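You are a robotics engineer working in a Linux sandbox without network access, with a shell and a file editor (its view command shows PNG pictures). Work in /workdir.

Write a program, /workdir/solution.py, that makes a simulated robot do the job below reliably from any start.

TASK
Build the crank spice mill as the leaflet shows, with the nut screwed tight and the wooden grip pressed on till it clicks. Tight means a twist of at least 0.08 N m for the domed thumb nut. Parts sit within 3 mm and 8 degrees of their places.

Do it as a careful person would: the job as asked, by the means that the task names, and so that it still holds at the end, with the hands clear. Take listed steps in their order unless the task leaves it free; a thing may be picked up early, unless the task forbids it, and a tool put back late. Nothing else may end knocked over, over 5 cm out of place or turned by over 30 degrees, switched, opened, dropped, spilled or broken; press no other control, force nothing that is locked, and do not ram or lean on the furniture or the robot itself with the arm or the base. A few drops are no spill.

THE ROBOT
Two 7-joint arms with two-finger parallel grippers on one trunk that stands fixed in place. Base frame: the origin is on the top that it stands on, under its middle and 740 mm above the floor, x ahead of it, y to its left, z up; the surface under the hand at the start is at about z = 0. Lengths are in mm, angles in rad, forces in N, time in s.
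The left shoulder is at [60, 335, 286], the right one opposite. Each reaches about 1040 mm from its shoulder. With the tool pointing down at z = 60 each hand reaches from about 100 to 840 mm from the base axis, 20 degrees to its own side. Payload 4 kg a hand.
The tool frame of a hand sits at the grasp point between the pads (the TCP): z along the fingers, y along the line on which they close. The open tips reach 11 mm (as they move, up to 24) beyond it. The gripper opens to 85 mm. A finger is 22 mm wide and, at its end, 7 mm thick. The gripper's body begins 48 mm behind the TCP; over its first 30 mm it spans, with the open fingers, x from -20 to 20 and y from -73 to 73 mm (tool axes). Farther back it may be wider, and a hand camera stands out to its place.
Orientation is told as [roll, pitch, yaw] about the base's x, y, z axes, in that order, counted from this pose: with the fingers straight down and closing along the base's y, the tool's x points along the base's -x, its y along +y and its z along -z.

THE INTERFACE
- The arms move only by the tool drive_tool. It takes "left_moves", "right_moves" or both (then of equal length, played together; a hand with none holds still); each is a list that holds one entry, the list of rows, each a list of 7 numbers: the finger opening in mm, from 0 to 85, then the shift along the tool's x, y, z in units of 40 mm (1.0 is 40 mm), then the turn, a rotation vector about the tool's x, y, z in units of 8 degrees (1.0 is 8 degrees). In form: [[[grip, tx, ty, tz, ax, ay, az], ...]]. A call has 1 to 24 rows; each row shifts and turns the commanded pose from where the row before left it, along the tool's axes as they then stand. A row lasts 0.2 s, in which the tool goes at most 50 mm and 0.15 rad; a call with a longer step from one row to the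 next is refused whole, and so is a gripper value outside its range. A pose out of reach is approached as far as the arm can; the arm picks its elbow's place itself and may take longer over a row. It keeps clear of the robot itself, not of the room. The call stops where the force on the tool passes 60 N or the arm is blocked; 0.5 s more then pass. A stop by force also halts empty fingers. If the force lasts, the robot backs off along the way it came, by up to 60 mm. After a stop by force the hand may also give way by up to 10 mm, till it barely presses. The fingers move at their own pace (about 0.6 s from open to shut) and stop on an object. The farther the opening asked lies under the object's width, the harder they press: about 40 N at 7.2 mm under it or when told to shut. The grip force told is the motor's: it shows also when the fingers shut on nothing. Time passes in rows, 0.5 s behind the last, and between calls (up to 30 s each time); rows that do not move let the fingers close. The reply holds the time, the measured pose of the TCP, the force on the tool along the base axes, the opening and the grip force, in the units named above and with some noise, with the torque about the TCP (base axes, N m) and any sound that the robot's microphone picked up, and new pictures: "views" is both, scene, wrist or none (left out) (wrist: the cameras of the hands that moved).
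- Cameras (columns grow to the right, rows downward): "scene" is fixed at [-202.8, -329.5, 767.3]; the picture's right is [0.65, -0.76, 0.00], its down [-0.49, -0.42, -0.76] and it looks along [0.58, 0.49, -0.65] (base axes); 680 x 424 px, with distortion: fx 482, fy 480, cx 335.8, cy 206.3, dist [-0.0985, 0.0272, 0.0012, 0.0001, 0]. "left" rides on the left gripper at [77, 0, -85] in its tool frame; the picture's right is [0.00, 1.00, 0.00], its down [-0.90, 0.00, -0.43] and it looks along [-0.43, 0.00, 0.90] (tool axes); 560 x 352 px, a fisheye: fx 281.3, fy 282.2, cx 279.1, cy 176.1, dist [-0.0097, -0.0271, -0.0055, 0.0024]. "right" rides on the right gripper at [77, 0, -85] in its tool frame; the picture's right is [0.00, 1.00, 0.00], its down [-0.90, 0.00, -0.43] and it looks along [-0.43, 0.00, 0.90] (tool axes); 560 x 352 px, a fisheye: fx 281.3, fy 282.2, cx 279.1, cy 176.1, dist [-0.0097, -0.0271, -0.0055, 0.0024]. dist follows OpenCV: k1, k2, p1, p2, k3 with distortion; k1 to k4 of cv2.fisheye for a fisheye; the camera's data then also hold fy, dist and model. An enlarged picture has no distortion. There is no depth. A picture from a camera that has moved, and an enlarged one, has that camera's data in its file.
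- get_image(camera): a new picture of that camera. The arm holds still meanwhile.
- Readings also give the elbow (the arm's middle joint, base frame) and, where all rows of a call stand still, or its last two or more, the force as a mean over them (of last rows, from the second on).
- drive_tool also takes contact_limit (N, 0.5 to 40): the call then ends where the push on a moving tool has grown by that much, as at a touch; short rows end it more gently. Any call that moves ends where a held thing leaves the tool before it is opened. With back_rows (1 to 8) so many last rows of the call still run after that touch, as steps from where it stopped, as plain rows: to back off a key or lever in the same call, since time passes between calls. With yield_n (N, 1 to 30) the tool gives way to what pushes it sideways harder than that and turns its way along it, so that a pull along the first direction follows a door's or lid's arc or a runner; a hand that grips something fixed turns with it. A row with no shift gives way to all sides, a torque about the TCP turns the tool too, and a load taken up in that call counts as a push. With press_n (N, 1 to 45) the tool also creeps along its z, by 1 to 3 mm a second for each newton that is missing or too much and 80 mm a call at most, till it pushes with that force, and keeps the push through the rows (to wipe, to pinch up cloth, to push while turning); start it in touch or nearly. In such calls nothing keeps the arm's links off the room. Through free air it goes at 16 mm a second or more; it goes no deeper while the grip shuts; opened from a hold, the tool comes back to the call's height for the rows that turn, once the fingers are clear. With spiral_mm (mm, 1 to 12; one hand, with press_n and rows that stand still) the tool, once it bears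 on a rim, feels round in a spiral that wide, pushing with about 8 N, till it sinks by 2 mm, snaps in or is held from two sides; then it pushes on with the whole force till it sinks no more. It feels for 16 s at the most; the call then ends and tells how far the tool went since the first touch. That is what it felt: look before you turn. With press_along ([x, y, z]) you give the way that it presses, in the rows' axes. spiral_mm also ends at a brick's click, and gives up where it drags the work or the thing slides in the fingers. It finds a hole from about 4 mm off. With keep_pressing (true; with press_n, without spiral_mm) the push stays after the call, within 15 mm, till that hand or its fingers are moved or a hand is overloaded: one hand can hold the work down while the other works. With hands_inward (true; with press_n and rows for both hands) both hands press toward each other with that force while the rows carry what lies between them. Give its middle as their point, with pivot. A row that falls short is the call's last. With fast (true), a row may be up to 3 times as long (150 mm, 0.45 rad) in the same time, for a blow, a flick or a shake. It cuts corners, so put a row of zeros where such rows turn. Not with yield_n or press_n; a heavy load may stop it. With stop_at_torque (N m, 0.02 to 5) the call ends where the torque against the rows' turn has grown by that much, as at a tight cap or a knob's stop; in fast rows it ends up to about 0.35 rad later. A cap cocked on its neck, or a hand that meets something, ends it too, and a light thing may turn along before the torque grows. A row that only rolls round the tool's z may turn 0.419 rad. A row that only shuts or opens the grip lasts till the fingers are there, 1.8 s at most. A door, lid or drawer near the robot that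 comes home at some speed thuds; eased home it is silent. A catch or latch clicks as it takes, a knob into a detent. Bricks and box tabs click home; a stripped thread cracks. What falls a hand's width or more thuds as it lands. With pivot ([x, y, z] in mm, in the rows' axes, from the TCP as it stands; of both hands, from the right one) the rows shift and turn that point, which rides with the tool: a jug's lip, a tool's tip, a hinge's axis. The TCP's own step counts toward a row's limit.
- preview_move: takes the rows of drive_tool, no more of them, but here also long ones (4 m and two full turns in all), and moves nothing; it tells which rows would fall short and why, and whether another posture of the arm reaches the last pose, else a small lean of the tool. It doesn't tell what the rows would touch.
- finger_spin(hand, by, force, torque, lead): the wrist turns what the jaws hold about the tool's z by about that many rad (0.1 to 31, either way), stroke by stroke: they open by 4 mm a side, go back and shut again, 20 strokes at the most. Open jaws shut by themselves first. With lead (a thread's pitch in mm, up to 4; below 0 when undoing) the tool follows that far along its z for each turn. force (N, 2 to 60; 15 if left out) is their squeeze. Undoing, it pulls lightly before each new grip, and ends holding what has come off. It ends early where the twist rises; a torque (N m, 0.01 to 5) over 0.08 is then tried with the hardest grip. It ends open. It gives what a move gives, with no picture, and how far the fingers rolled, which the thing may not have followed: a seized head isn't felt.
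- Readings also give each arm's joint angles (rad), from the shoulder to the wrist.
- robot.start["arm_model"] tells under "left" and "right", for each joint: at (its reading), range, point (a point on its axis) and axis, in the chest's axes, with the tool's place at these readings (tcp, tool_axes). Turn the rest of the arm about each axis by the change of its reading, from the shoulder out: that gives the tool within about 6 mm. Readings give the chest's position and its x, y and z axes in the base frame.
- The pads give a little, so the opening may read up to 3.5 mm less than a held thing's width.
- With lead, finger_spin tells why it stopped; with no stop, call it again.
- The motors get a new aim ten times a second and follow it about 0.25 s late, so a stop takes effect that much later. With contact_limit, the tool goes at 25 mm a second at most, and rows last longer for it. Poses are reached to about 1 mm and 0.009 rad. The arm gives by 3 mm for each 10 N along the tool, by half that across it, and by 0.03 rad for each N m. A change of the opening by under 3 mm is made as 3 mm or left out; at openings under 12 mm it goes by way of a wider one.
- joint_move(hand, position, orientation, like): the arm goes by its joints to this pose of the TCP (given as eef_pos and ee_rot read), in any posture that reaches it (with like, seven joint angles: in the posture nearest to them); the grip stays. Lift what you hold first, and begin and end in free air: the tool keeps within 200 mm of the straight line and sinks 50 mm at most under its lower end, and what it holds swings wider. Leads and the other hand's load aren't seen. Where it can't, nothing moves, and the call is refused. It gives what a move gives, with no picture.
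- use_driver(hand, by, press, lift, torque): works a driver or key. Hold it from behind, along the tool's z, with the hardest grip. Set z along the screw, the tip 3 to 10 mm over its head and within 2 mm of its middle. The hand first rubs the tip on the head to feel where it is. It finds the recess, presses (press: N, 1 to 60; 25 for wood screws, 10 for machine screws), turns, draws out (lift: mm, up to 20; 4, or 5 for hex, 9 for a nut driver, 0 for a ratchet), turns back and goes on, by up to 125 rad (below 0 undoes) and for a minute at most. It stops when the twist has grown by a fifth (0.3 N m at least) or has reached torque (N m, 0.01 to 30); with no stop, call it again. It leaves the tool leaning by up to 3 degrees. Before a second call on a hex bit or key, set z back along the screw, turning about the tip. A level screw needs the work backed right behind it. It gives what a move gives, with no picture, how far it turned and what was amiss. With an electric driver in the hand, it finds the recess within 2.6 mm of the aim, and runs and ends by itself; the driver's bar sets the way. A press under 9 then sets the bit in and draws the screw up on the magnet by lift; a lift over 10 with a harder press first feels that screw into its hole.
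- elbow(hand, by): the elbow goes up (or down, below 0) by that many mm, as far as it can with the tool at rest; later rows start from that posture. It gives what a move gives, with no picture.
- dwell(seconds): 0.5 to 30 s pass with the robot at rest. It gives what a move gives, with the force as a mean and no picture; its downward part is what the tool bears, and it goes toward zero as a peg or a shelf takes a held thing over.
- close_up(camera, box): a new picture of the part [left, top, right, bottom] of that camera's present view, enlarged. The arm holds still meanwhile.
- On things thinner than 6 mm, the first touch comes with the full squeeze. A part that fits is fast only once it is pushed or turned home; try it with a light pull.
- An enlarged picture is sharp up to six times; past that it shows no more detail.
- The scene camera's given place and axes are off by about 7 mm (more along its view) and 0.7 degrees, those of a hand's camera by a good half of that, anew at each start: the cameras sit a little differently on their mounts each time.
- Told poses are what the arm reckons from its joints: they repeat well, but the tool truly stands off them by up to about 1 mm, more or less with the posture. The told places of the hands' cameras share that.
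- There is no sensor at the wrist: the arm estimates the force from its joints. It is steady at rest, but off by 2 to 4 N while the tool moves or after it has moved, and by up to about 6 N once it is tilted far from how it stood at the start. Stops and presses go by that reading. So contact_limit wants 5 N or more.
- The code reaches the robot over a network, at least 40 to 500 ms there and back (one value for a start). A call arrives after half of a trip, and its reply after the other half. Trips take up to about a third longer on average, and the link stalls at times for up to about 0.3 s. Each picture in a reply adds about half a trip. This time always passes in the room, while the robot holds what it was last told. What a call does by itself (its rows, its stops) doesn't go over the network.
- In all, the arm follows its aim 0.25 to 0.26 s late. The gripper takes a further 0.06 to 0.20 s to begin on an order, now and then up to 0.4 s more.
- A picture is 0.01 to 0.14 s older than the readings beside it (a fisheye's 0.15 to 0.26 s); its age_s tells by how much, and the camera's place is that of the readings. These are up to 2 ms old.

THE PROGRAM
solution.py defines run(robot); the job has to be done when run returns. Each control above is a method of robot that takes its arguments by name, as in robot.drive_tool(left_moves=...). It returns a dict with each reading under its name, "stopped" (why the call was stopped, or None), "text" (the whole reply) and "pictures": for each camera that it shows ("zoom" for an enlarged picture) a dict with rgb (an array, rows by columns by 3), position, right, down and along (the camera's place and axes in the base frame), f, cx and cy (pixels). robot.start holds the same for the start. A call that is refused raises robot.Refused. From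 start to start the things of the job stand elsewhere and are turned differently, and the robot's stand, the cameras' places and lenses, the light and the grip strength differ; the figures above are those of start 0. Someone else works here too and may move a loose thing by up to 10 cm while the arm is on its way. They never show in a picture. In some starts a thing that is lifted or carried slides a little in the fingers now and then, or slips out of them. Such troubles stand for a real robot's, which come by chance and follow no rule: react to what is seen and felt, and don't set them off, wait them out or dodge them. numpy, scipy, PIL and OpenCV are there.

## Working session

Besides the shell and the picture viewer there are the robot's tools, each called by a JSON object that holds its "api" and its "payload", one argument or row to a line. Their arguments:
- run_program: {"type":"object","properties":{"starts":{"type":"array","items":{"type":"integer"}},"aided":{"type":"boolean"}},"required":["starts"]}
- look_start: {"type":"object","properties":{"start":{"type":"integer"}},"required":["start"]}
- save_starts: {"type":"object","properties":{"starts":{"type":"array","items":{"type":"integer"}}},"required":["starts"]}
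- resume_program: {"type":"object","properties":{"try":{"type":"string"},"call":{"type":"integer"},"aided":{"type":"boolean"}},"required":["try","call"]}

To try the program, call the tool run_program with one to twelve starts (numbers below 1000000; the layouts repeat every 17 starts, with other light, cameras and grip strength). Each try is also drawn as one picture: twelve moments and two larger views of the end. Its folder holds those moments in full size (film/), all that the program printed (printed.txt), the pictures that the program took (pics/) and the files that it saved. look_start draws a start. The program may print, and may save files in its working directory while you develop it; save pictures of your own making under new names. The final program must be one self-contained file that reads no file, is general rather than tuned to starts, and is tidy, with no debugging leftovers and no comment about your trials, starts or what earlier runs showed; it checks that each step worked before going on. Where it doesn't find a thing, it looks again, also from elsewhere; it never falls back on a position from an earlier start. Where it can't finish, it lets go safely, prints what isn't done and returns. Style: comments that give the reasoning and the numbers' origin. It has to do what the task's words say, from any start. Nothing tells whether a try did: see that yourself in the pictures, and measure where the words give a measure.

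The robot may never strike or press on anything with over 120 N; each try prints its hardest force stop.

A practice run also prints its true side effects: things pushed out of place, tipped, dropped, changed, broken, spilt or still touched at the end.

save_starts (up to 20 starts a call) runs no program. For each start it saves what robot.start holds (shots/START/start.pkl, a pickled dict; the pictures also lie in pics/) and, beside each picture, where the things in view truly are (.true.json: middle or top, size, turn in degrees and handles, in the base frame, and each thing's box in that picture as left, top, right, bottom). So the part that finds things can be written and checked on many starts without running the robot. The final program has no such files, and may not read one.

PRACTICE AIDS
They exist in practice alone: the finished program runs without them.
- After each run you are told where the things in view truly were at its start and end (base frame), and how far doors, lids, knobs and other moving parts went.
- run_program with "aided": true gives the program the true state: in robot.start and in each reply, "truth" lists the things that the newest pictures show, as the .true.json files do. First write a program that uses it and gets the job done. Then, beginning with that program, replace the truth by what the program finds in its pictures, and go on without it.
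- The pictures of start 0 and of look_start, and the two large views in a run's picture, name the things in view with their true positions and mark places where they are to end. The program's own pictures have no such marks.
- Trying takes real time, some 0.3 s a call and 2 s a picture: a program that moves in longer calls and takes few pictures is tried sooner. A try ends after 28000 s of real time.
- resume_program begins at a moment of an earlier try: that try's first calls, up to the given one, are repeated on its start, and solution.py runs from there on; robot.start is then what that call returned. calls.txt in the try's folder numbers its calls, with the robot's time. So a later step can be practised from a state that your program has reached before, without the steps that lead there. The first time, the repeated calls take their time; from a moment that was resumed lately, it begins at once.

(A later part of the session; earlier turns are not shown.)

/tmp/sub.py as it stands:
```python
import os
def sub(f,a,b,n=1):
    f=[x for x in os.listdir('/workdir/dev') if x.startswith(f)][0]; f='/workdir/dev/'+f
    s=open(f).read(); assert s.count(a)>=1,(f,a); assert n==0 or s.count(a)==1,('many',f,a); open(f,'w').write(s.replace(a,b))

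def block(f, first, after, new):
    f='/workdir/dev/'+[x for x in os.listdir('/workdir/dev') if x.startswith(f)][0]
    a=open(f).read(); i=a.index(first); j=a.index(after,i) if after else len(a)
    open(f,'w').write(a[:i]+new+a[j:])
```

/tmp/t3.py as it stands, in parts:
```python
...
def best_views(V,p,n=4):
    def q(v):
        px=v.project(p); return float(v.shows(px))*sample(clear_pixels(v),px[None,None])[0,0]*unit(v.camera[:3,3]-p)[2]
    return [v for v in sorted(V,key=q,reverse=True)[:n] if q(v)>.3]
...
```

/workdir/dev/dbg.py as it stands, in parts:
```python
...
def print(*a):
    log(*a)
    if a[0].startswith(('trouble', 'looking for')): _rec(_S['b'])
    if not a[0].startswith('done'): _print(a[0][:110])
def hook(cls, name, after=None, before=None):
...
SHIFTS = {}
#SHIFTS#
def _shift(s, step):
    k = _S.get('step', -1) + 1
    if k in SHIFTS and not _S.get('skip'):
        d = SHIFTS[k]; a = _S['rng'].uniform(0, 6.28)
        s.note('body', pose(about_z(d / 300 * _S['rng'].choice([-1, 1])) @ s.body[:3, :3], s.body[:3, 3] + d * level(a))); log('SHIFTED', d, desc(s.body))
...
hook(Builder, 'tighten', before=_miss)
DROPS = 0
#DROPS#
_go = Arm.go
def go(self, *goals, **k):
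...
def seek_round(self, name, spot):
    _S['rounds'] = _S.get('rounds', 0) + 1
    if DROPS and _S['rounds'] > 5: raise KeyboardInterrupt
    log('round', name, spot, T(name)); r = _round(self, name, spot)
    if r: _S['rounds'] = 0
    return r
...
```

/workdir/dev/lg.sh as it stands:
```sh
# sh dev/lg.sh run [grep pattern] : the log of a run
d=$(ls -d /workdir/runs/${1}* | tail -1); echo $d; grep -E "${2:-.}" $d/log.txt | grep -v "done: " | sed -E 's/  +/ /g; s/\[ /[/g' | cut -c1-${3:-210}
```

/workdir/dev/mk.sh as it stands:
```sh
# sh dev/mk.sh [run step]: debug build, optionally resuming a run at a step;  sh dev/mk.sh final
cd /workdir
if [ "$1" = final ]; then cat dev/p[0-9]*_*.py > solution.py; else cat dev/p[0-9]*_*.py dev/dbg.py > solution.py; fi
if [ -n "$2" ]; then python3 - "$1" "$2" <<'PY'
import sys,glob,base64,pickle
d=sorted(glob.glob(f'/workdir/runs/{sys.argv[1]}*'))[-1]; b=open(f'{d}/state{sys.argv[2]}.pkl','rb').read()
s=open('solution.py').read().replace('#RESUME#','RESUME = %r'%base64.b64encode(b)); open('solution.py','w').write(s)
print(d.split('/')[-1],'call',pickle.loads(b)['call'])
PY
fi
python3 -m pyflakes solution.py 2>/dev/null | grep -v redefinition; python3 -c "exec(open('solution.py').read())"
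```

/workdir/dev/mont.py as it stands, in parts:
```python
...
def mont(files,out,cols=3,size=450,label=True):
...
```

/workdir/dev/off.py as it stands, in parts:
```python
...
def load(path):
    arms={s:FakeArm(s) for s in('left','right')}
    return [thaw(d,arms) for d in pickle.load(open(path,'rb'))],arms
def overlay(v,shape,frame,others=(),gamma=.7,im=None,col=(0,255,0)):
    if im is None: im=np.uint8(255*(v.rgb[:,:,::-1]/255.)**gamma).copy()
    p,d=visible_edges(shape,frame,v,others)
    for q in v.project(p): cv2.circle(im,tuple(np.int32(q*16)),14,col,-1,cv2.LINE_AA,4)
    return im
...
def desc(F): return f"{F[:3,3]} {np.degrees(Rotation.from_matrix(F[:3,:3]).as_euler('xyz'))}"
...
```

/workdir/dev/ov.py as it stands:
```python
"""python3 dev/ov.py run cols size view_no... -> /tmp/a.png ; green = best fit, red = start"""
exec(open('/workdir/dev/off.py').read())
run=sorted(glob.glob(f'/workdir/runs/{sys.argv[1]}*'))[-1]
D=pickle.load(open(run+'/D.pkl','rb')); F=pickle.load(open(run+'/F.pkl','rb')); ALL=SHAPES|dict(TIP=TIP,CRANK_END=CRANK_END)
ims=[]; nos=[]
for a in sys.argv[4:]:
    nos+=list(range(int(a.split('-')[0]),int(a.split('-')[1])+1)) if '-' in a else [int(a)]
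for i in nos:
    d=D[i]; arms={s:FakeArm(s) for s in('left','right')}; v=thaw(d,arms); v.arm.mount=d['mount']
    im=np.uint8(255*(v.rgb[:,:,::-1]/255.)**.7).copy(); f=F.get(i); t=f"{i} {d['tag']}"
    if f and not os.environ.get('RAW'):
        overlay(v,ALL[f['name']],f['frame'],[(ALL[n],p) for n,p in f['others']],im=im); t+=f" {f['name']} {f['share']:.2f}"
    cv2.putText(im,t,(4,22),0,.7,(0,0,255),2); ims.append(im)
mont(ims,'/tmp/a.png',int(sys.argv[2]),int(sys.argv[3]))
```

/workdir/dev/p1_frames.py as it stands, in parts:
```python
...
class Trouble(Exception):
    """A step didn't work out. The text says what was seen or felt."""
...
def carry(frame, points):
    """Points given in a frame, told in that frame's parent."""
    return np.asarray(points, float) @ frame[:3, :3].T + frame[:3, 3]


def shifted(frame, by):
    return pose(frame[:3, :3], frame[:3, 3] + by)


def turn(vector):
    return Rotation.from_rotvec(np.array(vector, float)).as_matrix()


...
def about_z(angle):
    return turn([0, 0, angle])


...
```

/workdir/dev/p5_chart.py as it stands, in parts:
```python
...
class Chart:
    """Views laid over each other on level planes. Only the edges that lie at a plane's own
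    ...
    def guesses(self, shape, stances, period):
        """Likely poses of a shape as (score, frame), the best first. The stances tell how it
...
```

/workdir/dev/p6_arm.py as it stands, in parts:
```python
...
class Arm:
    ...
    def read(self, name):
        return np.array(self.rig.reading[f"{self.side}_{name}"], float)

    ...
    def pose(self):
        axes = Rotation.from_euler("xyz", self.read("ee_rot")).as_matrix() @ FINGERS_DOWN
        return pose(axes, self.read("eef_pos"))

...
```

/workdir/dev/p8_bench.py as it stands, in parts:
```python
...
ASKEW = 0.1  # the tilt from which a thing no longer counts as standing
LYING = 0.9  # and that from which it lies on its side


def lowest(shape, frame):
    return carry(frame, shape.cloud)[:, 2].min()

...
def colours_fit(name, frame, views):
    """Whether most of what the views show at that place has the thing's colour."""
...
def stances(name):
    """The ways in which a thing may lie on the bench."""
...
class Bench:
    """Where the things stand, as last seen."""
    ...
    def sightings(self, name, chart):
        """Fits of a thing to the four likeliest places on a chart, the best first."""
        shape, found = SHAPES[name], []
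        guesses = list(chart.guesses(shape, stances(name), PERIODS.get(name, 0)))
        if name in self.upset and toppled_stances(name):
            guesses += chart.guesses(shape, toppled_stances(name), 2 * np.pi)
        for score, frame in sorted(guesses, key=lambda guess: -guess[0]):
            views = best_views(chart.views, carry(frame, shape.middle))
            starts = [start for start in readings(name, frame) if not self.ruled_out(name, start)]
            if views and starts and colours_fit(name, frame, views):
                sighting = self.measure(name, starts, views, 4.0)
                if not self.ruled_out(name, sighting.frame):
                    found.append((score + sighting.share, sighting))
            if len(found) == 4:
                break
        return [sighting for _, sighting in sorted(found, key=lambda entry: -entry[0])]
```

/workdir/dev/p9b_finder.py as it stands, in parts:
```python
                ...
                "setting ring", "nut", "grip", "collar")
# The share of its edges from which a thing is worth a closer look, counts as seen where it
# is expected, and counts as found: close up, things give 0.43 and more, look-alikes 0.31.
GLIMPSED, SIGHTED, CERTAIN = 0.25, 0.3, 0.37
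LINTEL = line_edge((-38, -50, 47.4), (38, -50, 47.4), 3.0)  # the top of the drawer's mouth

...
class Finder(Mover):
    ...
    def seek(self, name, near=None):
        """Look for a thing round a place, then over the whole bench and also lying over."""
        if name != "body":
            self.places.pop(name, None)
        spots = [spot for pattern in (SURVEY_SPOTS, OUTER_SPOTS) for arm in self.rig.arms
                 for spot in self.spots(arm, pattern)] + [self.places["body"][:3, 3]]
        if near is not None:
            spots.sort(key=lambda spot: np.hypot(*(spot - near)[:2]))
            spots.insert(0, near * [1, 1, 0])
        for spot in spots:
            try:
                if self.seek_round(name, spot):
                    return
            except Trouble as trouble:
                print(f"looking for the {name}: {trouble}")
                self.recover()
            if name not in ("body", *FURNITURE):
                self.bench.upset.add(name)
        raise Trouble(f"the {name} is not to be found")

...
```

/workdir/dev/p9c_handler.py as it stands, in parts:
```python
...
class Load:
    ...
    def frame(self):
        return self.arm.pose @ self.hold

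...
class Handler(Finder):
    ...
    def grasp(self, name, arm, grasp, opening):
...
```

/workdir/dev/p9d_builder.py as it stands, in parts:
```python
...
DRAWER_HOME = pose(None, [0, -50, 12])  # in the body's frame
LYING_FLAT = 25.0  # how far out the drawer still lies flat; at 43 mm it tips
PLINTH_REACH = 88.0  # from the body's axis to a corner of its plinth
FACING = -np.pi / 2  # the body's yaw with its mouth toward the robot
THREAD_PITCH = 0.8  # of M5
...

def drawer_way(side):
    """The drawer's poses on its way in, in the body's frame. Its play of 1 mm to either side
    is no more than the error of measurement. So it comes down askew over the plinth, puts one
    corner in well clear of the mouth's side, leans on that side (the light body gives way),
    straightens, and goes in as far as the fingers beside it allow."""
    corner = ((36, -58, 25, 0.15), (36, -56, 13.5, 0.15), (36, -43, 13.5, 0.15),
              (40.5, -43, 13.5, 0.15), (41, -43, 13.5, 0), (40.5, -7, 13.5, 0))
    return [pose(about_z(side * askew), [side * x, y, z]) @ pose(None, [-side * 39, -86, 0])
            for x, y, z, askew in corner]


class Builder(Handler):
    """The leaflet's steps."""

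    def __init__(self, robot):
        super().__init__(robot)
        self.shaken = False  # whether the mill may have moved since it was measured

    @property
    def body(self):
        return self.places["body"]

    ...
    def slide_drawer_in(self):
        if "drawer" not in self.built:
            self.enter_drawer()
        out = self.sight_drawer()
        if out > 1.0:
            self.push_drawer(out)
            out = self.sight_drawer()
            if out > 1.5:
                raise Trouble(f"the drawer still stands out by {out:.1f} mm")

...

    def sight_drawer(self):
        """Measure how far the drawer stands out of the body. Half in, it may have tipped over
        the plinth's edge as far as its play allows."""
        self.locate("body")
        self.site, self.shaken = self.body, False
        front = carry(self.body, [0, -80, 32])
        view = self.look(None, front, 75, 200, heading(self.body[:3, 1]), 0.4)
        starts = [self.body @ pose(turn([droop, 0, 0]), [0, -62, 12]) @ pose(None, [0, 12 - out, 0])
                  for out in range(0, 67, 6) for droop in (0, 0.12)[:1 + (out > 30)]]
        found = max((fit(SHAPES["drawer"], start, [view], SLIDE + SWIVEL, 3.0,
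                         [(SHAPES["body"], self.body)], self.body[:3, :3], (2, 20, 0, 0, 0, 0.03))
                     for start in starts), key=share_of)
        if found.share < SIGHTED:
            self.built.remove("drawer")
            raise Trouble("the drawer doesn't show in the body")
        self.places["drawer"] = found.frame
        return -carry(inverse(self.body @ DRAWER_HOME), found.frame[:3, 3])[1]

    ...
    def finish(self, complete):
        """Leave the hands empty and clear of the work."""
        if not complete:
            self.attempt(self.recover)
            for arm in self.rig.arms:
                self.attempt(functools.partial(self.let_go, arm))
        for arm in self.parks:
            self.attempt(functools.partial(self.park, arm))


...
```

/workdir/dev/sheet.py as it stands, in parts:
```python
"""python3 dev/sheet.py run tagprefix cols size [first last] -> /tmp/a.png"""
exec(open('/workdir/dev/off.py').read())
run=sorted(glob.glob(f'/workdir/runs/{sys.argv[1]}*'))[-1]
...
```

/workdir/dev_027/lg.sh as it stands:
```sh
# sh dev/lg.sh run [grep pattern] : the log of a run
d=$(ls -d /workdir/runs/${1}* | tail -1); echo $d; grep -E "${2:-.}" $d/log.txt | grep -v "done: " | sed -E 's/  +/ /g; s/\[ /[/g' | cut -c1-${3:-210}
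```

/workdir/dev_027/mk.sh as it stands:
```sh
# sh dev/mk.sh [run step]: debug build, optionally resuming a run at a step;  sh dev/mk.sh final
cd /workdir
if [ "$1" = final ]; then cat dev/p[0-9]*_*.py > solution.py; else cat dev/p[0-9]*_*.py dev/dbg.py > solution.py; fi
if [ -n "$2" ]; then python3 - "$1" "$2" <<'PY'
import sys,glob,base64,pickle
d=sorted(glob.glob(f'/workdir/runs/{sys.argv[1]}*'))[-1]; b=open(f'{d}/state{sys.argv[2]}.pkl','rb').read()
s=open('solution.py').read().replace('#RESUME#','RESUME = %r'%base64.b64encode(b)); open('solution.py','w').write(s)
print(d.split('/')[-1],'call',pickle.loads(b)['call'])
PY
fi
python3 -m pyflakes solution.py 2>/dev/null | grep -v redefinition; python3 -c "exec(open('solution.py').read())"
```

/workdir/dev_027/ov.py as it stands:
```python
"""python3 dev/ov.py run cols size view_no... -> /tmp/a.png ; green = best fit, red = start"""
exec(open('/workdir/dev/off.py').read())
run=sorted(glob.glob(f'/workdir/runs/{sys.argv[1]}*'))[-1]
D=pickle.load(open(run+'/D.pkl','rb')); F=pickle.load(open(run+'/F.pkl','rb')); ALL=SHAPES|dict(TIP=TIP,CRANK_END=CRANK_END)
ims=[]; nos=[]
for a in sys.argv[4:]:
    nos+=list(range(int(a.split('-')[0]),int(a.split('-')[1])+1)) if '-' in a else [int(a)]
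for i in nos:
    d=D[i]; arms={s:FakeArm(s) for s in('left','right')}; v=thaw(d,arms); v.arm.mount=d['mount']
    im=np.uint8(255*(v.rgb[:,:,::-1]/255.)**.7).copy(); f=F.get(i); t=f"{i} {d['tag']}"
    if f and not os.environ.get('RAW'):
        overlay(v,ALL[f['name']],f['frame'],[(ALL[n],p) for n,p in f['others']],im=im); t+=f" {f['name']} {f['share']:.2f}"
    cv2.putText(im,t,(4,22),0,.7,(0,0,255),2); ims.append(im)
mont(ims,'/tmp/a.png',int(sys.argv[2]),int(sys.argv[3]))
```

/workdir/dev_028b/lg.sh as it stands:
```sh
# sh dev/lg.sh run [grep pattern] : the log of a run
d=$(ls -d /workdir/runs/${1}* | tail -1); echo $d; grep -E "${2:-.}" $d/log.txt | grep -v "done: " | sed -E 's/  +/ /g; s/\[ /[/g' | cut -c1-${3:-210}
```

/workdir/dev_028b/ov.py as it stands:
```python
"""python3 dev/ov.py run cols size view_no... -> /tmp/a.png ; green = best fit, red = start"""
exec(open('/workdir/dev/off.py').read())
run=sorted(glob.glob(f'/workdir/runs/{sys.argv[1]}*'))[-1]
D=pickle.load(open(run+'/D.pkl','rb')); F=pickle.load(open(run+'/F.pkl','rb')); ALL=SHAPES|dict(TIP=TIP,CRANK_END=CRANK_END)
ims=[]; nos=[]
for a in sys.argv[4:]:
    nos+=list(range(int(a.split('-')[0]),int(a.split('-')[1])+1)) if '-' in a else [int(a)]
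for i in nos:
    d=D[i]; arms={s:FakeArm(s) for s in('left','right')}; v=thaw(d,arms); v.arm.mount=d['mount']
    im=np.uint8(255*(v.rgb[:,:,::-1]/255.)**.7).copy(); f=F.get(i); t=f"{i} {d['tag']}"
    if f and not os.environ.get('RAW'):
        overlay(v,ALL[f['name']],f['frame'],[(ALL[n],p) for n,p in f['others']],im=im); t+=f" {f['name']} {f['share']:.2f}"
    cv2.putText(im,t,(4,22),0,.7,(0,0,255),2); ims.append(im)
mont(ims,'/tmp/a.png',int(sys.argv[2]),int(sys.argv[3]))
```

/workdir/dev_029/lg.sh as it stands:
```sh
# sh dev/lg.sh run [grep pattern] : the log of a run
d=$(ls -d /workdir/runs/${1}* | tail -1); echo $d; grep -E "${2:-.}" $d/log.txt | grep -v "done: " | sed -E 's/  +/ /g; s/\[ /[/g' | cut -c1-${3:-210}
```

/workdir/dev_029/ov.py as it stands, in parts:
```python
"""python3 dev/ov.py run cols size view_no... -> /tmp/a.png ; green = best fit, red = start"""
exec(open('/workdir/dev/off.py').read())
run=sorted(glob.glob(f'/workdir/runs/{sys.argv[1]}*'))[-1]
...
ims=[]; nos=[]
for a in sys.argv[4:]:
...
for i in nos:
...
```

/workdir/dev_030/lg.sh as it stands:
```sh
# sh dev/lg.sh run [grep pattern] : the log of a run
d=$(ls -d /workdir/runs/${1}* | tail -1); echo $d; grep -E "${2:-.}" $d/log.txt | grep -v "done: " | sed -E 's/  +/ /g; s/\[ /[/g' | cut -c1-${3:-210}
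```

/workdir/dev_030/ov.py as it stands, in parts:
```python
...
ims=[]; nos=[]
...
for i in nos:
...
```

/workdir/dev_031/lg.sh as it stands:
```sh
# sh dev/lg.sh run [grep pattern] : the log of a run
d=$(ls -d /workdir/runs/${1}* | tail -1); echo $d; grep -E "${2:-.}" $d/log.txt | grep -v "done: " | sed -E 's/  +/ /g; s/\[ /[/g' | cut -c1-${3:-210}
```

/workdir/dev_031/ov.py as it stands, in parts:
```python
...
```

```bash
cd /workdir; cat dev/off.py; cat dev/p5_chart.py
```

```text
"""offline helpers"""
import sys,pickle,os,time,glob,json,types
sys.path.insert(0,'/workdir/dev')
from mont import mont
for _f in sorted(glob.glob('/workdir/dev/p[0-9]*_*.py')): exec(compile(open(_f).read(),_f,'exec'))
np.set_printoptions(suppress=True,precision=2,linewidth=200)
class FakeArm:
    def __init__(s,side): s.side=side; s.mount=NOMINAL_MOUNT.copy()
def thaw(d,arms):
    rgb=cv2.imdecode(np.frombuffer(d['png'],np.uint8),1); t=d['told']
    pic=dict(rgb=rgb,f=d['focal'][0],fy=d['focal'][1],cx=d['centre'][0],cy=d['centre'][1],model=d['lens'],dist=d['dist'],right=t[:3,0],down=t[:3,1],along=t[:3,2],position=t[:3,3])
    a=arms.get(d['side'])
    if a: a.pose=d['tool']; a.width=d['opening']
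    v=View(pic,a); v.tag=d['tag']; v.side=d['side']; v.used_mount=d['mount']; return v
def load(path):
    arms={s:FakeArm(s) for s in('left','right')}
    return [thaw(d,arms) for d in pickle.load(open(path,'rb'))],arms
def overlay(v,shape,frame,others=(),gamma=.7,im=None,col=(0,255,0)):
    if im is None: im=np.uint8(255*(v.rgb[:,:,::-1]/255.)**gamma).copy()
    p,d=visible_edges(shape,frame,v,others)
    for q in v.project(p): cv2.circle(im,tuple(np.int32(q*16)),14,col,-1,cv2.LINE_AA,4)
    return im
def section(v,frame,rr,zz,s=12,gamma=.7,step=5):
    """picture warped onto the plane through the frame's z axis that faces the camera (or a given heading)"""
    e=carry(inverse(frame),v.camera[:3,3]); side=level(heading(e)+np.pi/2)
    return plane(v,frame,np.zeros(3),side,UP,(-rr,rr),zz,s,gamma,step)
def plane(v,frame,o,a,b,ar,br,s=12,gamma=.7,step=5):
    A,B=np.meshgrid(np.arange(ar[0],ar[1],1/s),np.arange(br[1],br[0],-1/s))
    im=sample(v.rgb,v.project(carry(frame,np.array(o)+A[...,None]*np.array(a)+B[...,None]*np.array(b))))[:,:,::-1]
    im=np.uint8(255*(im/255.)**gamma).copy()
    for x in range(int(np.ceil(ar[0]/step)*step),int(ar[1]),step):
        c=int(round((x-ar[0])*s)); im[::3,c]=(0,255,0) if x%(2*step) else (255,255,0)
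        if x%(2*step)==0: cv2.putText(im,str(x),(c+2,12),0,.42,(0,0,255),1)
    for y in range(int(np.ceil(br[0]/step)*step),int(br[1]),step):
        r=min(im.shape[0]-1,int(round((br[1]-y)*s))); im[r,::3]=(0,255,0) if y%(2*step) else (255,255,0)
        if y%(2*step)==0: cv2.putText(im,str(y),(2,r-2),0,.42,(0,0,255),1)
    return im
def hcat(ims):
    h=max(i.shape[0] for i in ims); return np.hstack([np.pad(i,((0,h-i.shape[0]),(0,4),(0,0))) for i in ims])
def vcat(ims):
    w=max(i.shape[1] for i in ims); return np.vstack([np.pad(i,((0,4),(0,w-i.shape[1]),(0,0))) for i in ims])
def desc(F): return f"{F[:3,3]} {np.degrees(Rotation.from_matrix(F[:3,:3]).as_euler('xyz'))}"
def load2(run):
    V,arms=load(sorted(glob.glob(f'/workdir/runs/{run}*'))[-1]+'/D.pkl')
    for v in V:
        if v.arm: v.arm.mount=v.used_mount
    return V,arms
NAMES={'body':'mill body','drawer':'grounds drawer','ring burr':'ring burr','spindle':'burr spindle','hopper':'brass hopper','cover':'hopper cover','collar':'spacer collar','setting ring':'setting ring','crank':'crank arm','nut':'domed thumb nut','grip':'crank grip','burr tray':'burr tray','crank tray':'crank tray','leaflet':'leaflet'}
def true_frame(name,t):
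    R=about_z(np.radians(t['yaw'])); sh=SHAPES[name]
    return pose(R,np.array(t['centre'])-R@sh.middle)
def survey_data(s):
    d=glob.glob(f'/workdir/runs/0[12]*_start{s}')[0]; V,arms=load(d+'/D.pkl'); T=pickle.load(open(d+'/T.pkl','rb'))
    from layouts import truths
    T={**{k:v for k,v in truths(s%17).items()},**T}
    return V,arms,{n:T[k] for n,k in NAMES.items()}
def calibrated(s):
    V,arms,T=survey_data(s); M=pickle.load(open('/workdir/dev/M.pkl','rb'))[s]
    for k,a in arms.items(): a.mount=M[k]
    return V,arms,T
# ======================================================================================
# Searching the bench for a shape
# ======================================================================================

def blank_out(mask, view, points):
    """Set a view's mask to 0 on the patch that these points span."""
    cv2.fillConvexPoly(mask, cv2.convexHull(view.project(points).astype(np.int32)), 0)


def clear_pixels(view):
    """1 where a view shows the room, 0 outside its field and on its own gripper."""
    if not hasattr(view, "clear"):
        grid = np.stack(np.meshgrid(*map(np.arange, view.size)), axis=-1)
        view.clear = view.shows(grid, 4).astype(np.float32)
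        for block in gripper(view.opening)[3:] if view.arm else ():
            blank_out(view.clear, view, carry(view.tool, block.surface(20.0)))
        view.clear = cv2.erode(view.clear, np.ones((9, 9)))
    return view.clear


class Chart:
    """Views laid over each other on level planes. Only the edges that lie at a plane's own
    height fall together there, so matching a thing plane by plane also tests its height."""

    CELL = 1.5  # mm; about what a pixel spans from the height of the survey
    RISE = 4.0  # mm between planes
    TOP = 90.0  # higher edges lie too near the cameras to be in several views
    MESH = 8  # the lens model is worked out for every eighth cell, and interpolated

    def __init__(self, views, low, high, floor=0.0, screens=()):
        """Heights count from `floor`. What the screens (clouds of points) hide is left out."""
        self.views, self.low, self.floor = list(views), np.array(low, float), floor
        knots = [np.arange(a, b, self.CELL * self.MESH) + self.CELL * (self.MESH - 1) / 2
                 for a, b in zip(low, high)]
        x, y = np.meshgrid(*knots)
        self.mesh = np.stack([x, y, np.full(x.shape, floor)], axis=-1)
        self.planes, self.masks = {}, [clear_pixels(view).copy() for view in views]
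        for (view, mask), cloud in itertools.product(zip(views, self.masks), screens):
            if cloud[:, 2].max() > floor + 5:
                blank_out(mask, view, cloud[cloud[:, 2] > floor + 5])

    def plane(self, height):
        """The edges on a plane, as two channels: the cosine and sine of twice the heading
        of the step across them, which makes light-to-dark and dark-to-light the same."""
        if height not in self.planes:
            edges, weights = 0, 0
            for view, mask in zip(self.views, self.masks):
                sight = view.camera[:3, 3] - self.mesh - height * UP
                steep = unit(sight)[..., 2:] ** 4  # slanting views blur and hide more
                fine = cv2.resize(np.concatenate([view.project(self.mesh + height * UP), steep], -1)
                                  .astype(np.float32), None, fx=self.MESH, fy=self.MESH)
                weight = sample(mask, fine) * fine[..., 2]
                image = sample(tones(view), fine)
                dx, dy = (cv2.Sobel(image, -1, *order, scale=1 / 8) for order in ((1, 0), (0, 1)))
                mean = np.full((1, 3), 1 / 3)
                cos, sin = cv2.transform(dx * dx - dy * dy, mean), cv2.transform(2 * dx * dy, mean)
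                gain = weight / (cv2.magnitude(cos, sin) + 0.025 ** 2)
                edges, weights = edges + cv2.merge([cos * gain, sin * gain]), weights + weight
            self.planes[height] = edges / (weights[..., None] + 0.02)
        return self.planes[height]

    def guesses(self, shape, stances, period):
        """Likely poses of a shape as (score, frame), the best first. The stances tell how it
        may lie on the bench; it looks the same after a turn by `period` (0 if it is round)."""
        pool = int(np.clip(shape.reach / 22, 1, 3))  # large things are sought on coarser cells
        cell, margin = pool * self.CELL, int(shape.reach / (pool * self.CELL)) + 1

        @functools.cache
        def pooled(height):
            small = cv2.resize(self.plane(height), None, fx=1 / pool, fy=1 / pool,
                               interpolation=cv2.INTER_AREA)
            return [np.pad(channel, margin) for channel in cv2.split(small)]

        def scores(frame):
            edges = shape.edges(carry(inverse(frame), 600 * UP))
            points, directions = carry(frame, edges[:, :3]), edges[:, 3:] @ frame[:3, :3].T
            lying = np.flatnonzero((np.abs(directions[:, 2]) < 0.92) & (points[:, 2] < self.TOP))
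            lying = lying[::len(lying) // 90 + 1]
            total = 0
            for point, direction in zip(points[lying], directions[lying]):
                cos, sin = pooled(round(point[2] / self.RISE) * self.RISE)
                column, row = np.round(point[:2] / cell).astype(int) + margin
                window = np.s_[row:row + len(cos) - 2 * margin,
                               column:column + len(cos[0]) - 2 * margin]
                twice = 2 * heading(direction) + np.pi
                total += cv2.addWeighted(cos[window], np.cos(twice), sin[window], np.sin(twice), 0)
            return total / len(lying)

        tried = [pose(about_z(yaw)) @ shifted(stance, carry(stance, shape.middle) * [-1, -1, 0])
                 for stance in stances for yaw in np.arange(0, period or 0.01, 2.5 / margin)]
        best, which = -1, 0
        for k, score in enumerate(map(scores, tried)):
            best, which = np.maximum(score, best), np.where(score > best, k, which)
        peaks = np.argwhere((best >= cv2.dilate(best, np.ones((7, 7)))) & (best > 0.1))
        for row, column in sorted(peaks, key=lambda peak: -best[tuple(peak)])[:150]:
            place = self.low + np.array([column, row]) * cell + (cell - self.CELL) / 2
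            yield best[row, column], shifted(tried[which[row, column]], [*place, self.floor])
```

```bash
cd /workdir; cat > /tmp/s103.py <<'EOF'
exec(open('/workdir/dev/off.py').read())
run=sys.argv[1]
V,arms=load(f'/workdir/runs/{run}/D.pkl')
st=pickle.load(open(f'/workdir/runs/{run}/state1.pkl','rb'))
for k,a in arms.items(): a.mount=st['arms'][k]['mount']
wide=[v for v in V[1:33] if v.lens is not None]
print(len(wide),[v.tag for v in wide])
m=st['middle']; chart=Chart(wide,(-50,m-440),(720,m+480))
b=Bench(); P=st['places']
for n in ('body',)+SEARCH_ORDER[:SEARCH_ORDER.index('crank')]: b.places[n]=P[n]
print('true',desc(P['crank']))
for s,f in list(chart.guesses(SHAPES['crank'],stances('crank'),2*np.pi))[:25]:
    vs=best_views(chart.views,carry(f,SHAPES['crank'].middle))
    print(round(s,2),desc(f),colours_fit('crank',f,vs) if vs else None)
for s in b.sightings('crank',chart): print('S',s.share,s.shares,desc(s.frame))
ims=[overlay(v,SHAPES['crank'],P['crank']) for v in best_views(wide,carry(P['crank'],SHAPES['crank'].middle))]
mont(ims,'/tmp/a.png',2,760)
EOF
OMP_NUM_THREADS=1 python3 /tmp/s103.py 037_start103
```

```text
20 ['survey', 'survey', 'survey', 'survey', 'survey', 'survey', 'overlook', 'overlook', 'overlook', 'overlook', 'survey', 'survey', 'survey', 'survey', 'survey', 'survey', 'overlook', 'overlook', 'overlook', 'overlook']
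true [ 453.11 -253.52   12.68] [  2.69   5.14 -96.54]
0.51 [208.63 278.24   2.  ] [  0.    0.  -98.8] False
0.5 [195.9  180.99   2.  ] [ 0.    0.   84.26] False
0.49 [192.9  156.99   2.  ] [ 0.    0.   84.26] False
0.48 [ 180.55 -449.16    2.  ] [ 0.    0.   92.68] True
0.47 [211.63 299.24   2.  ] [  0.    0.  -98.8] False
0.47 [ 177.55 -410.16    2.  ] [ 0.    0.   92.68] True
0.47 [ 174.55 -371.16    2.  ] [ 0.    0.   92.68] True
0.46 [ 167.36 -306.68    2.  ] [  0.     0.   -81.95] True
0.45 [189.9  126.99   2.  ] [ 0.    0.   84.26] False
0.43 [ 454.9 -254.    18. ] [  0.    14.32 -98.8 ] True
0.43 [ 164.36 -264.68    2.  ] [  0.     0.   -81.95] False
0.41 [ 462.9  -341.01    2.  ] [ 0.    0.   84.26] False
0.4 [193.63 164.24   2.  ] [  0.    0.  -98.8] False
0.4 [483.9   42.99   2.  ] [ 0.    0.   84.26] False
0.39 [ 476.  -279.3    2. ] [  0.     0.   -90.37] False
0.38 [ 482.  -348.3    2. ] [  0.     0.   -90.37] False
0.38 [ 558.16 -241.48    2.  ] [  0.     0.   101.11] False
0.38 [ 555.55 -272.16    2.  ] [ 0.    0.   92.68] False
0.38 [486.9   69.99   2.  ] [ 0.    0.   84.26] False
0.38 [ 558.55 -299.16    2.  ] [ 0.    0.   92.68] False
0.38 [ 537.55 -134.16    2.  ] [ 0.    0.   92.68] False
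0.37 [ 302.72 -263.39    2.  ] [0.   0.   8.43] False
0.37 [180.9   60.99   2.  ] [ 0.    0.   84.26] False
0.37 [ 483.55 -446.16    2.  ] [ 0.    0.   92.68] False
0.37 [ 537.55 -116.16    2.  ] [ 0.    0.   92.68] False
S 0.3395196271068201 [0.33 0.32 0.39 0.34] [ 177.06 -374.45    2.43] [ 48.37   1.54 -85.39]
S 0.28399405695210506 [0.29 0.25 0.25 0.35] [ 182.26 -408.37    4.57] [-56.67  -0.34  93.24]
S 0.2737422994824727 [0.23 0.26 0.31 0.29] [ 177.29 -372.06    2.52] [-58.2    2.33  94.61]
S 0.25545282941081254 [0.22 0.26 0.3  0.24] [ 171.56 -385.33   -3.3 ] [42.28 -0.89 96.07]
```

View /tmp/a.png

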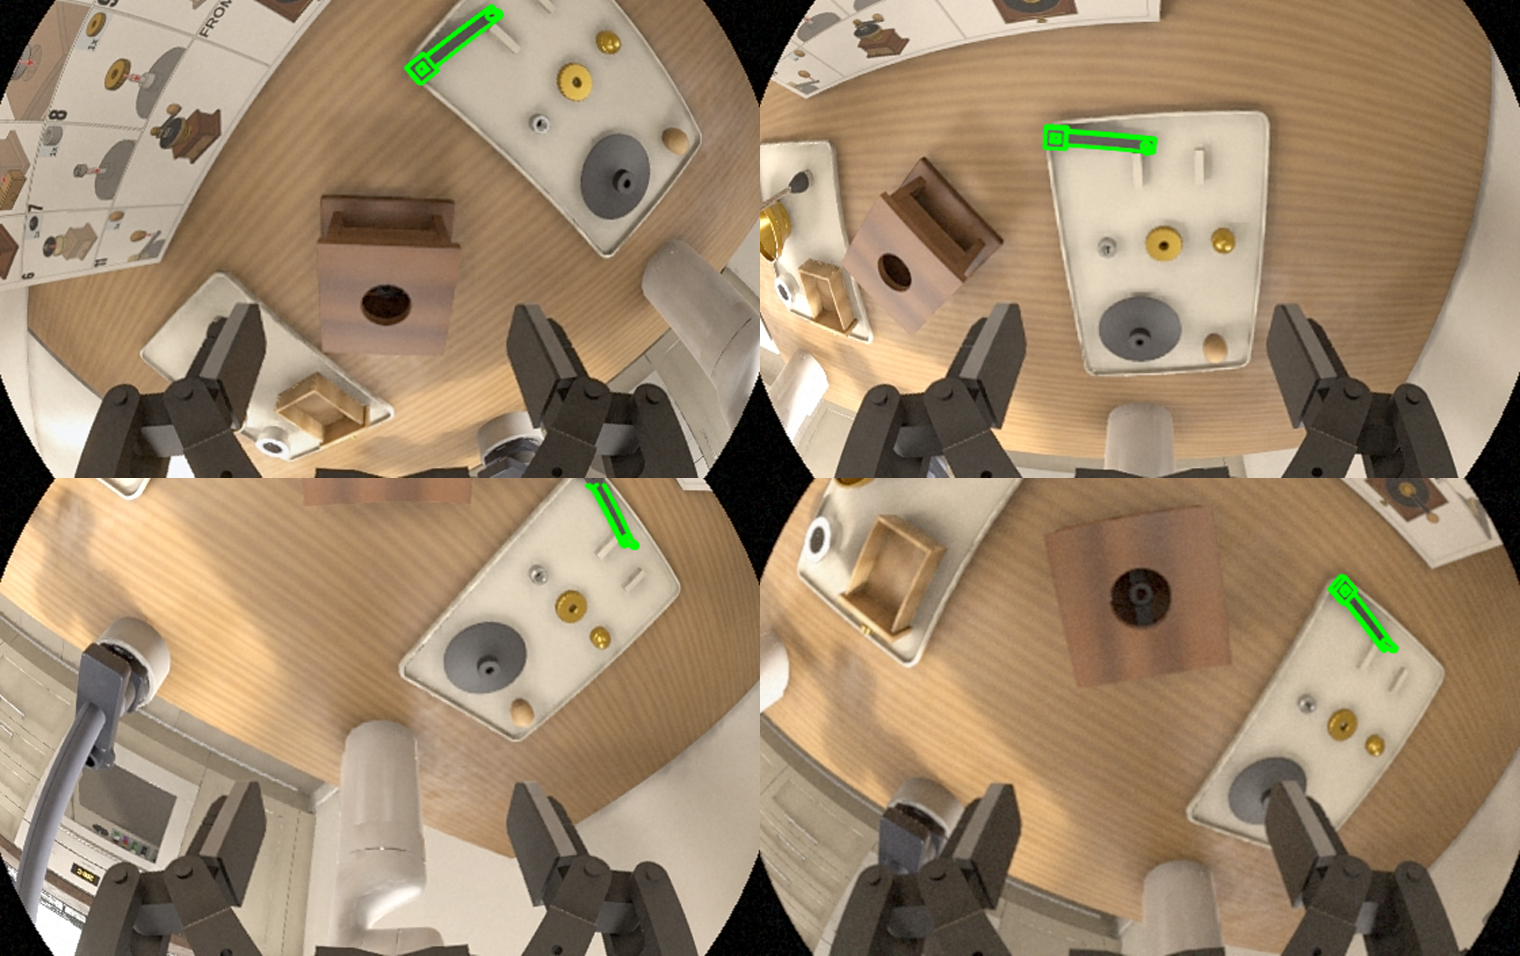

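```bash
cd /workdir; cp -r dev dev_037; python3 - <<'EOF'
exec(open('/tmp/sub.py').read())
block('p9d', 'def drawer_way(side):', 'class Builder', '''def drawer_way(side):
    """The drawer's poses on its way in, in the body's frame. Its play, 1 mm to either side and
    2.5 mm in height, is no more than the error of measurement. So it comes down askew with its
    far end dipped till that lies on the plinth, puts one corner in well clear of the mouth's
    side, leans on that side (the light body gives way), straightens, and goes in as far as
    the fingers beside it allow."""
    corner = ((36, -58, 25, 0.15), (36, -56, 15, 0.15), (36, -56, 12, 0.15), (36, -43, 12, 0.15),
              (40.5, -43, 12, 0.15), (41, -43, 12, 0), (40.5, -7, 12, 0))
    return [pose(about_z(side * askew) @ turn([-0.02, 0, 0]), [side * x, y, z])
            @ pose(None, [-side * 39, -86, 0]) for x, y, z, askew in corner]


''')
sub('p9d', '''LYING_FLAT = 25.0  # how far out the drawer still lies flat; at 43 mm it tips
''', '''LYING_FLAT = 25.0  # how far out the drawer still lies flat; at 43 mm it tips
NOT_IN = 70.0  # a drawer that is farther out has caught on the mouth, and pushed the body away
''')
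sub('p9d', '''        out = self.sight_drawer()
        if out > 1.0:
''', '''        out = self.sight_drawer()
        if out > NOT_IN:
            self.withdraw_drawer()
            raise Trouble("the drawer didn't go into the mouth")
        if out > 1.0:
''')
sub('p9d', '''    def sight_drawer(self):
''', '''    def withdraw_drawer(self):
        plan = self.plan("drawer", for_use=False)
        if plan is None:
            raise Trouble("no hand can get at the drawer")
        self.grasp("drawer", *plan)
        self.built.remove("drawer")
        arm = plan[0]
        arm.go(shifted(arm.aim, self.body[:3, :3] @ [0, -30, 2]), step=5)

    def sight_drawer(self):
''')
sub('p9d', "front = carry(self.body, [0, -80, 32])", "front = carry(self.body, [0, -88, 32])")
sub('p9d', "range(0, 67, 6)", "range(0, 97, 6)")
sub('p8', '''        """Fits of a thing to the four likeliest places on a chart, the best first."""
''', '''        """Fits of a thing to the likeliest places on a chart, the best first: four places, or
        up to ten while none is certain, as a shaded rim may pass for a thing several times."""
''')
sub('p8', '''            if len(found) == 4:
''', '''            if len(found) >= (4 if any(each.share > CERTAIN for _, each in found) else 10):
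''')
sub('p9b', '''# The share of its edges from which a thing is worth a closer look, counts as seen where it
# is expected, and counts as found: close up, things give 0.43 and more, look-alikes 0.31.
GLIMPSED, SIGHTED, CERTAIN = 0.25, 0.3, 0.37
''', '')
sub('p8', '''LYING = 0.9  # and that from which it lies on its side
''', '''LYING = 0.9  # and that from which it lies on its side
# The share of its edges from which a thing is worth a closer look, counts as seen where it
# is expected, and counts as found: close up, things give 0.43 and more, look-alikes 0.31.
GLIMPSED, SIGHTED, CERTAIN = 0.25, 0.3, 0.37
''')
sub('p9a', '''                        break
        for arm in self.parks:
''', '''                        break
        self.untangle()

    def untangle(self):
        """Bring an arm that has turned over back into the posture that the plans count on."""
        for arm in self.parks:
''')
sub('p9b', '''                if self.seek_round(name, spot):
                    return
''', '''                found = self.seek_round(name, spot)
                self.untangle()  # a look close to the shoulder may turn the arm over
                if found:
                    return
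''')
s=open('dev/dbg.py').read()
s=s.replace("DROPS = 0\n", '''_way = drawer_way
def drawer_way(side): return [shifted(f, 4.5 * UP * bool(SHIFTS.get('high'))) for f in _way(side)]
hook(Builder, 'sight_drawer', before=lambda s: SHIFTS.pop('high', 0))
DROPS = 0
''',1)
s=s.replace("    if k in SHIFTS and not", "    if k == SHIFTS.get('end'): raise KeyboardInterrupt\n    if k in SHIFTS and not")
open('dev/dbg.py','w').write(s)
EOF
OMP_NUM_THREADS=1 python3 /tmp/s103.py 037_start103 | grep '^S' | head -3; sh dev/mk.sh 037_start108 2; sed -i "s/#SHIFTS#/SHIFTS = {'high': 1, 'end': 3}/" solution.py
```

```text
S 0.5551712684394654 [0.45 0.61 0.55 0.61] [ 454.18 -253.14   11.02] [  2.5    6.22 -96.31]
S 0.3395196271068201 [0.33 0.32 0.39 0.34] [ 177.06 -374.45    2.43] [ 48.37   1.54 -85.39]
S 0.28399405695210506 [0.29 0.25 0.25 0.35] [ 182.26 -408.37    4.57] [-56.67  -0.34  93.24]
037_start108 call 112
```

{"api": "resume_program", "payload": {
  "try": "037_start108",
  "call": 112,
  "aided": true
}}

```text
start 108: the program ran to its end; ended at 631 s after 200 calls; force stops 0; side effects: none; picture: runs/039_start108/film.png
truly, at the start (base frame, mm): mill body middle [407.0, -102.0, 43.0], turned -171.0 degrees; grounds drawer middle [296.0, 80.0, 24.0], turned -90.0 degrees; ring burr middle [168.0, 134.0, 15.0], turned 50.0 degrees; burr spindle middle [476.0, 80.0, 78.0], turned -90.0 degrees; brass hopper middle [406.0, 180.0, 29.0], turned -90.0 degrees; hopper cover middle [254.0, -307.0, 17.0], turned -19.0 degrees; spacer collar middle [375.0, -305.0, 10.0], turned -91.0 degrees; setting ring middle [373.0, -360.0, 9.0], turned -91.0 degrees; crank arm middle [464.0, -432.0, 24.0], turned -147.0 degrees; domed thumb nut middle [372.0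, -418.0, 14.0], turned -91.0 degrees; crank grip middle [232.0, -423.0, 21.0], turned 135.0 degrees; leaflet middle [646.0, -123.0, 133.0], turned -91.0 degrees; crank tray middle [348.0, -360.0, 7.0], turned -91.0 degrees; burr tray middle [376.0, 130.0, 8.0], turned -90.0 degrees
truly, at the end (base frame, mm): mill body middle [446.0, -102.0, 43.0], turned -91.0 degrees; grounds drawer middle [426.0, -101.0, 32.0], turned -91.0 degrees; ring burr middle [168.0, 134.0, 15.0], turned 50.0 degrees; burr spindle middle [476.0, 80.0, 78.0], turned -90.0 degrees; brass hopper middle [406.0, 180.0, 29.0], turned -90.0 degrees; hopper cover middle [254.0, -307.0, 17.0], turned -19.0 degrees; spacer collar middle [375.0, -305.0, 10.0], turned -91.0 degrees; setting ring middle [373.0, -360.0, 9.0], turned -91.0 degrees; crank arm middle [464.0, -432.0, 24.0], turned -147.0 degrees; domed thumb nut middle [372.0, -418.0, 14.0], turned -91.0 degrees; crank grip middle [232.0, -423.0, 21.0], turned 135.0 degrees; burr tray middle [376.0, 130.0, 8.0], turned -90.0 degrees; crank tray middle [348.0, -360.0, 7.0], turned -91.0 degrees; leaflet middle [646.0, -123.0, 133.0], turned -91.0 degrees
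the body is not where it was
trouble: the drawer didn't go into the mouth
trouble: the fingers met something on their way down to the drawer
the drawer is not where it was
gave up seeking
```

```bash
cd /workdir; sh dev/lg.sh 039 . 230
```

```text
/workdir/runs/039_start108
[114 v0 245s] STEP 2 real 199s
[120 v2 257s] inspect left drawer True [0.52 0.5 ] [265.7 80. 4. ][0. 0. -90.1] TRUE d[0.3 0.1 0.6] yaw -90 tilt 0
[120 v2 257s] grasp drawer left cost 0.1 [279.7 80. 25.5][180. 0. -0.1] open 85.0 strain 0.0
[136 v4 275s] held drawer w 78.0 [0.62] [265.9 81. 5.7][-0.5 -0.1 -90.3] J [-1. 0.6 -0.2 2.2 0.4 0.3 0.5] TRUE d[-0. -0.8 0.6] yaw -90 tilt 0
[139 v5 280s] check drawer 0.63 TRUE d[0.1 -0.6 -0.1] yaw -98 tilt 1
[141 v6 282s] check drawer 0.61 TRUE d[0.2 -0.4 0. ] yaw -98 tilt 1
[147 v6 295s] lower False [307.6 -101. 17.7][-1.2 -0. -90.1] F [0.2 -0.7 -1.9]
[147 v6 295s] release drawer [307.6 -101. 17.7][-1.2 -0. -90.1] J [-1.2 0.8 -0.3 1.6 0.3 0.8 0.8]
[156 v8 312s] inspect right body False [0.17 0.16] [400. -103. 0.][0. 0. -89.6] TRUE d[44. 0. -0.] yaw -90 tilt 0
[156 v8 312s] the body is not where it was
[156 v8 312s] seek body
[156 v8 312s] round body [399.28 -103.55 0. ] TRUE d[44.7 0.6 -0. ] yaw -90 tilt 0
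[164 v12 327s] inspect right body True [0.67 0.52] [443.4 -102.6 0. ][0. 0. -0.1] TRUE d[0.6 -0.4 0. ] yaw -90 tilt 0
[170 v13 345s] drawer 97.16460741091964 [0.57] [296.3 -103.9 1.9][6.9 0. -89.3] TRUE d[9.3 -0.4 0.2] yaw -89 tilt 8
[170 v13 345s] grasp drawer right cost 0.0 [335.4 -103.4 28.3][180. -6.9 0.7] open 85.0 strain 0.0
[186 v15 375s] held drawer w 78.0 [0.46] [297.7 -104.7 0.8][7.9 0.4 -89.4] J [0.8 0.6 0.1 2.3 0. 0.2 -0.8] TRUE d[8.2 0.6 0.9] yaw -89 tilt 8
[187 v15 378s] trouble: the drawer didn't go into the mouth
[187 v15 378s] at slide_drawer_in < attempt [('left', '[296.6 560. 239.5][180. -0.1 44.1]', 85.2), ('right', '[307.3 -103.1 30.5][-179.8 -7.1 0.6]', 78.0)]
[187 v15 378s] load drawer [268.3 -103.7 2.9][7.9 0.4 -89.4] TRUE d[9.6 0.6 -6.2] yaw -89 tilt 0
[195 v17 395s] inspect left body True [0.67 0.59] [443.5 -102.7 0. ][0. 0. -90.] TRUE d[0.5 -0.3 -0. ] yaw -90 tilt 0
[201 v18 411s] check drawer 0.44 SLID [-0.1 -0.4 -4. ][-0.1 0.1 -0.2] TRUE d[5. -7.1 -4. ] yaw -150 tilt 8
[203 v18 414s] lower True [255.6 -77.3 11.7][0. -0.2 -150.3] F [-0.9 -0.5 -0.2]
[203 v18 414s] release drawer [255.6 -77.3 11.7][0. -0.2 -150.3] J [0.9 0.5 0.2 2.3 -0.4 0.3 -1.4]
[209 v20 421s] inspect right drawer True [0.37 0.39] [255.4 -80.7 11.7][0. -0.2 -150.1] TRUE d[5.6 -3.3 -11.1] yaw -150 tilt 0
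[209 v20 421s] grasp drawer right cost 0.1 [262.4 -92.8 33.3][179.8 -0. -60.1] open 85.0 strain 0.0
[215 v21 430s] trouble: the fingers met something on their way down to the drawer
[215 v21 430s] at grasp < pick < fetch < enter_drawer < slide_drawer_in < attempt [('left', '[296. 560.8 240.4][179.9 0. 44.1]', 85.2), ('right', '[261.9 -95.2 89.5][180. 0.3 -60. ]', 85.2)]
[220 v23 438s] inspect right body True [0.67 0.49] [443.3 -102.6 0. ][0. 0. -90.1] TRUE d[0.7 -0.4 -0. ] yaw -90 tilt 0
[227 v25 455s] inspect left drawer False [0.32 0.29] [255.3 -81.8 11.7][0. -0.2 -150.1] TRUE d[4.7 -3.2 -11.1] yaw -150 tilt 0
[227 v25 455s] the drawer is not where it was
[227 v25 455s] seek drawer
[227 v25 455s] round drawer [254.62 -82.98 0. ] TRUE [275.0, -111.0, 20.0]
[238 v29 480s] inspect right drawer True [0.65 0.7 ] [259.4 -85.2 0. ][0. 0. -150.2] TRUE d[0.6 0.3 0.6] yaw -150 tilt 0
[238 v29 480s] grasp drawer left cost 0.1 [266.4 -97.4 21.5][180. 0. -60.2] open 85.0 strain 0.0
[252 v31 505s] held drawer w 78.0 [0.57] [260.7 -84.6 -0. ][0. 0. -150.3] J [-1.2 0.8 -0.1 1.8 0.1 0.6 -0. ] TRUE d[0.4 -0.4 0.6] yaw -150 tilt 0
[255 v32 512s] check drawer 0.6 TRUE d[0.4 -0.1 -0. ] yaw -99 tilt 1
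[257 v33 513s] check drawer 0.61 TRUE d[-0.2 -0.1 0.1] yaw -99 tilt 1
[266 v33 529s] lower False [350.8 -100.4 13.8][-1.3 -0.1 -89.9] F [-1.1 -0.5 -2.8]
[266 v33 529s] release drawer [350.8 -100.4 13.8][-1.3 -0.1 -89.9] J [-1.1 0.8 -0.3 1.5 0.4 0.8 0.7]
[275 v35 547s] inspect right body True [0.68 0.54] [443.3 -101.8 0. ][0. 0. -90.7] TRUE d[0.7 -0.2 0. ] yaw -91 tilt 0
[281 v36 566s] drawer 43.0292161846715 [0.53] [350.2 -100.9 8.4][6.9 0. -89.9] TRUE d[0.3 -0.1 -0.3] yaw -90 tilt 7
[306 v38 612s] inspect right body True [0.65 0.53] [445.2 -101.5 0. ][0. 0. -90.7] TRUE d[0.8 -0.5 0. ] yaw -91 tilt 0
[312 v39 631s] drawer -0.8534614702751355 [0.61] [396.1 -100.7 12. ][0. 0. -90.8] TRUE d[-0. 0.1 0.6] yaw -91 tilt 0
```

```bash
cd /workdir; OMP_NUM_THREADS=1 python3 dev/ov.py 039 3 520 12-14 17 35 38 2>&1 | tail -2
```

```text
(no output)
```

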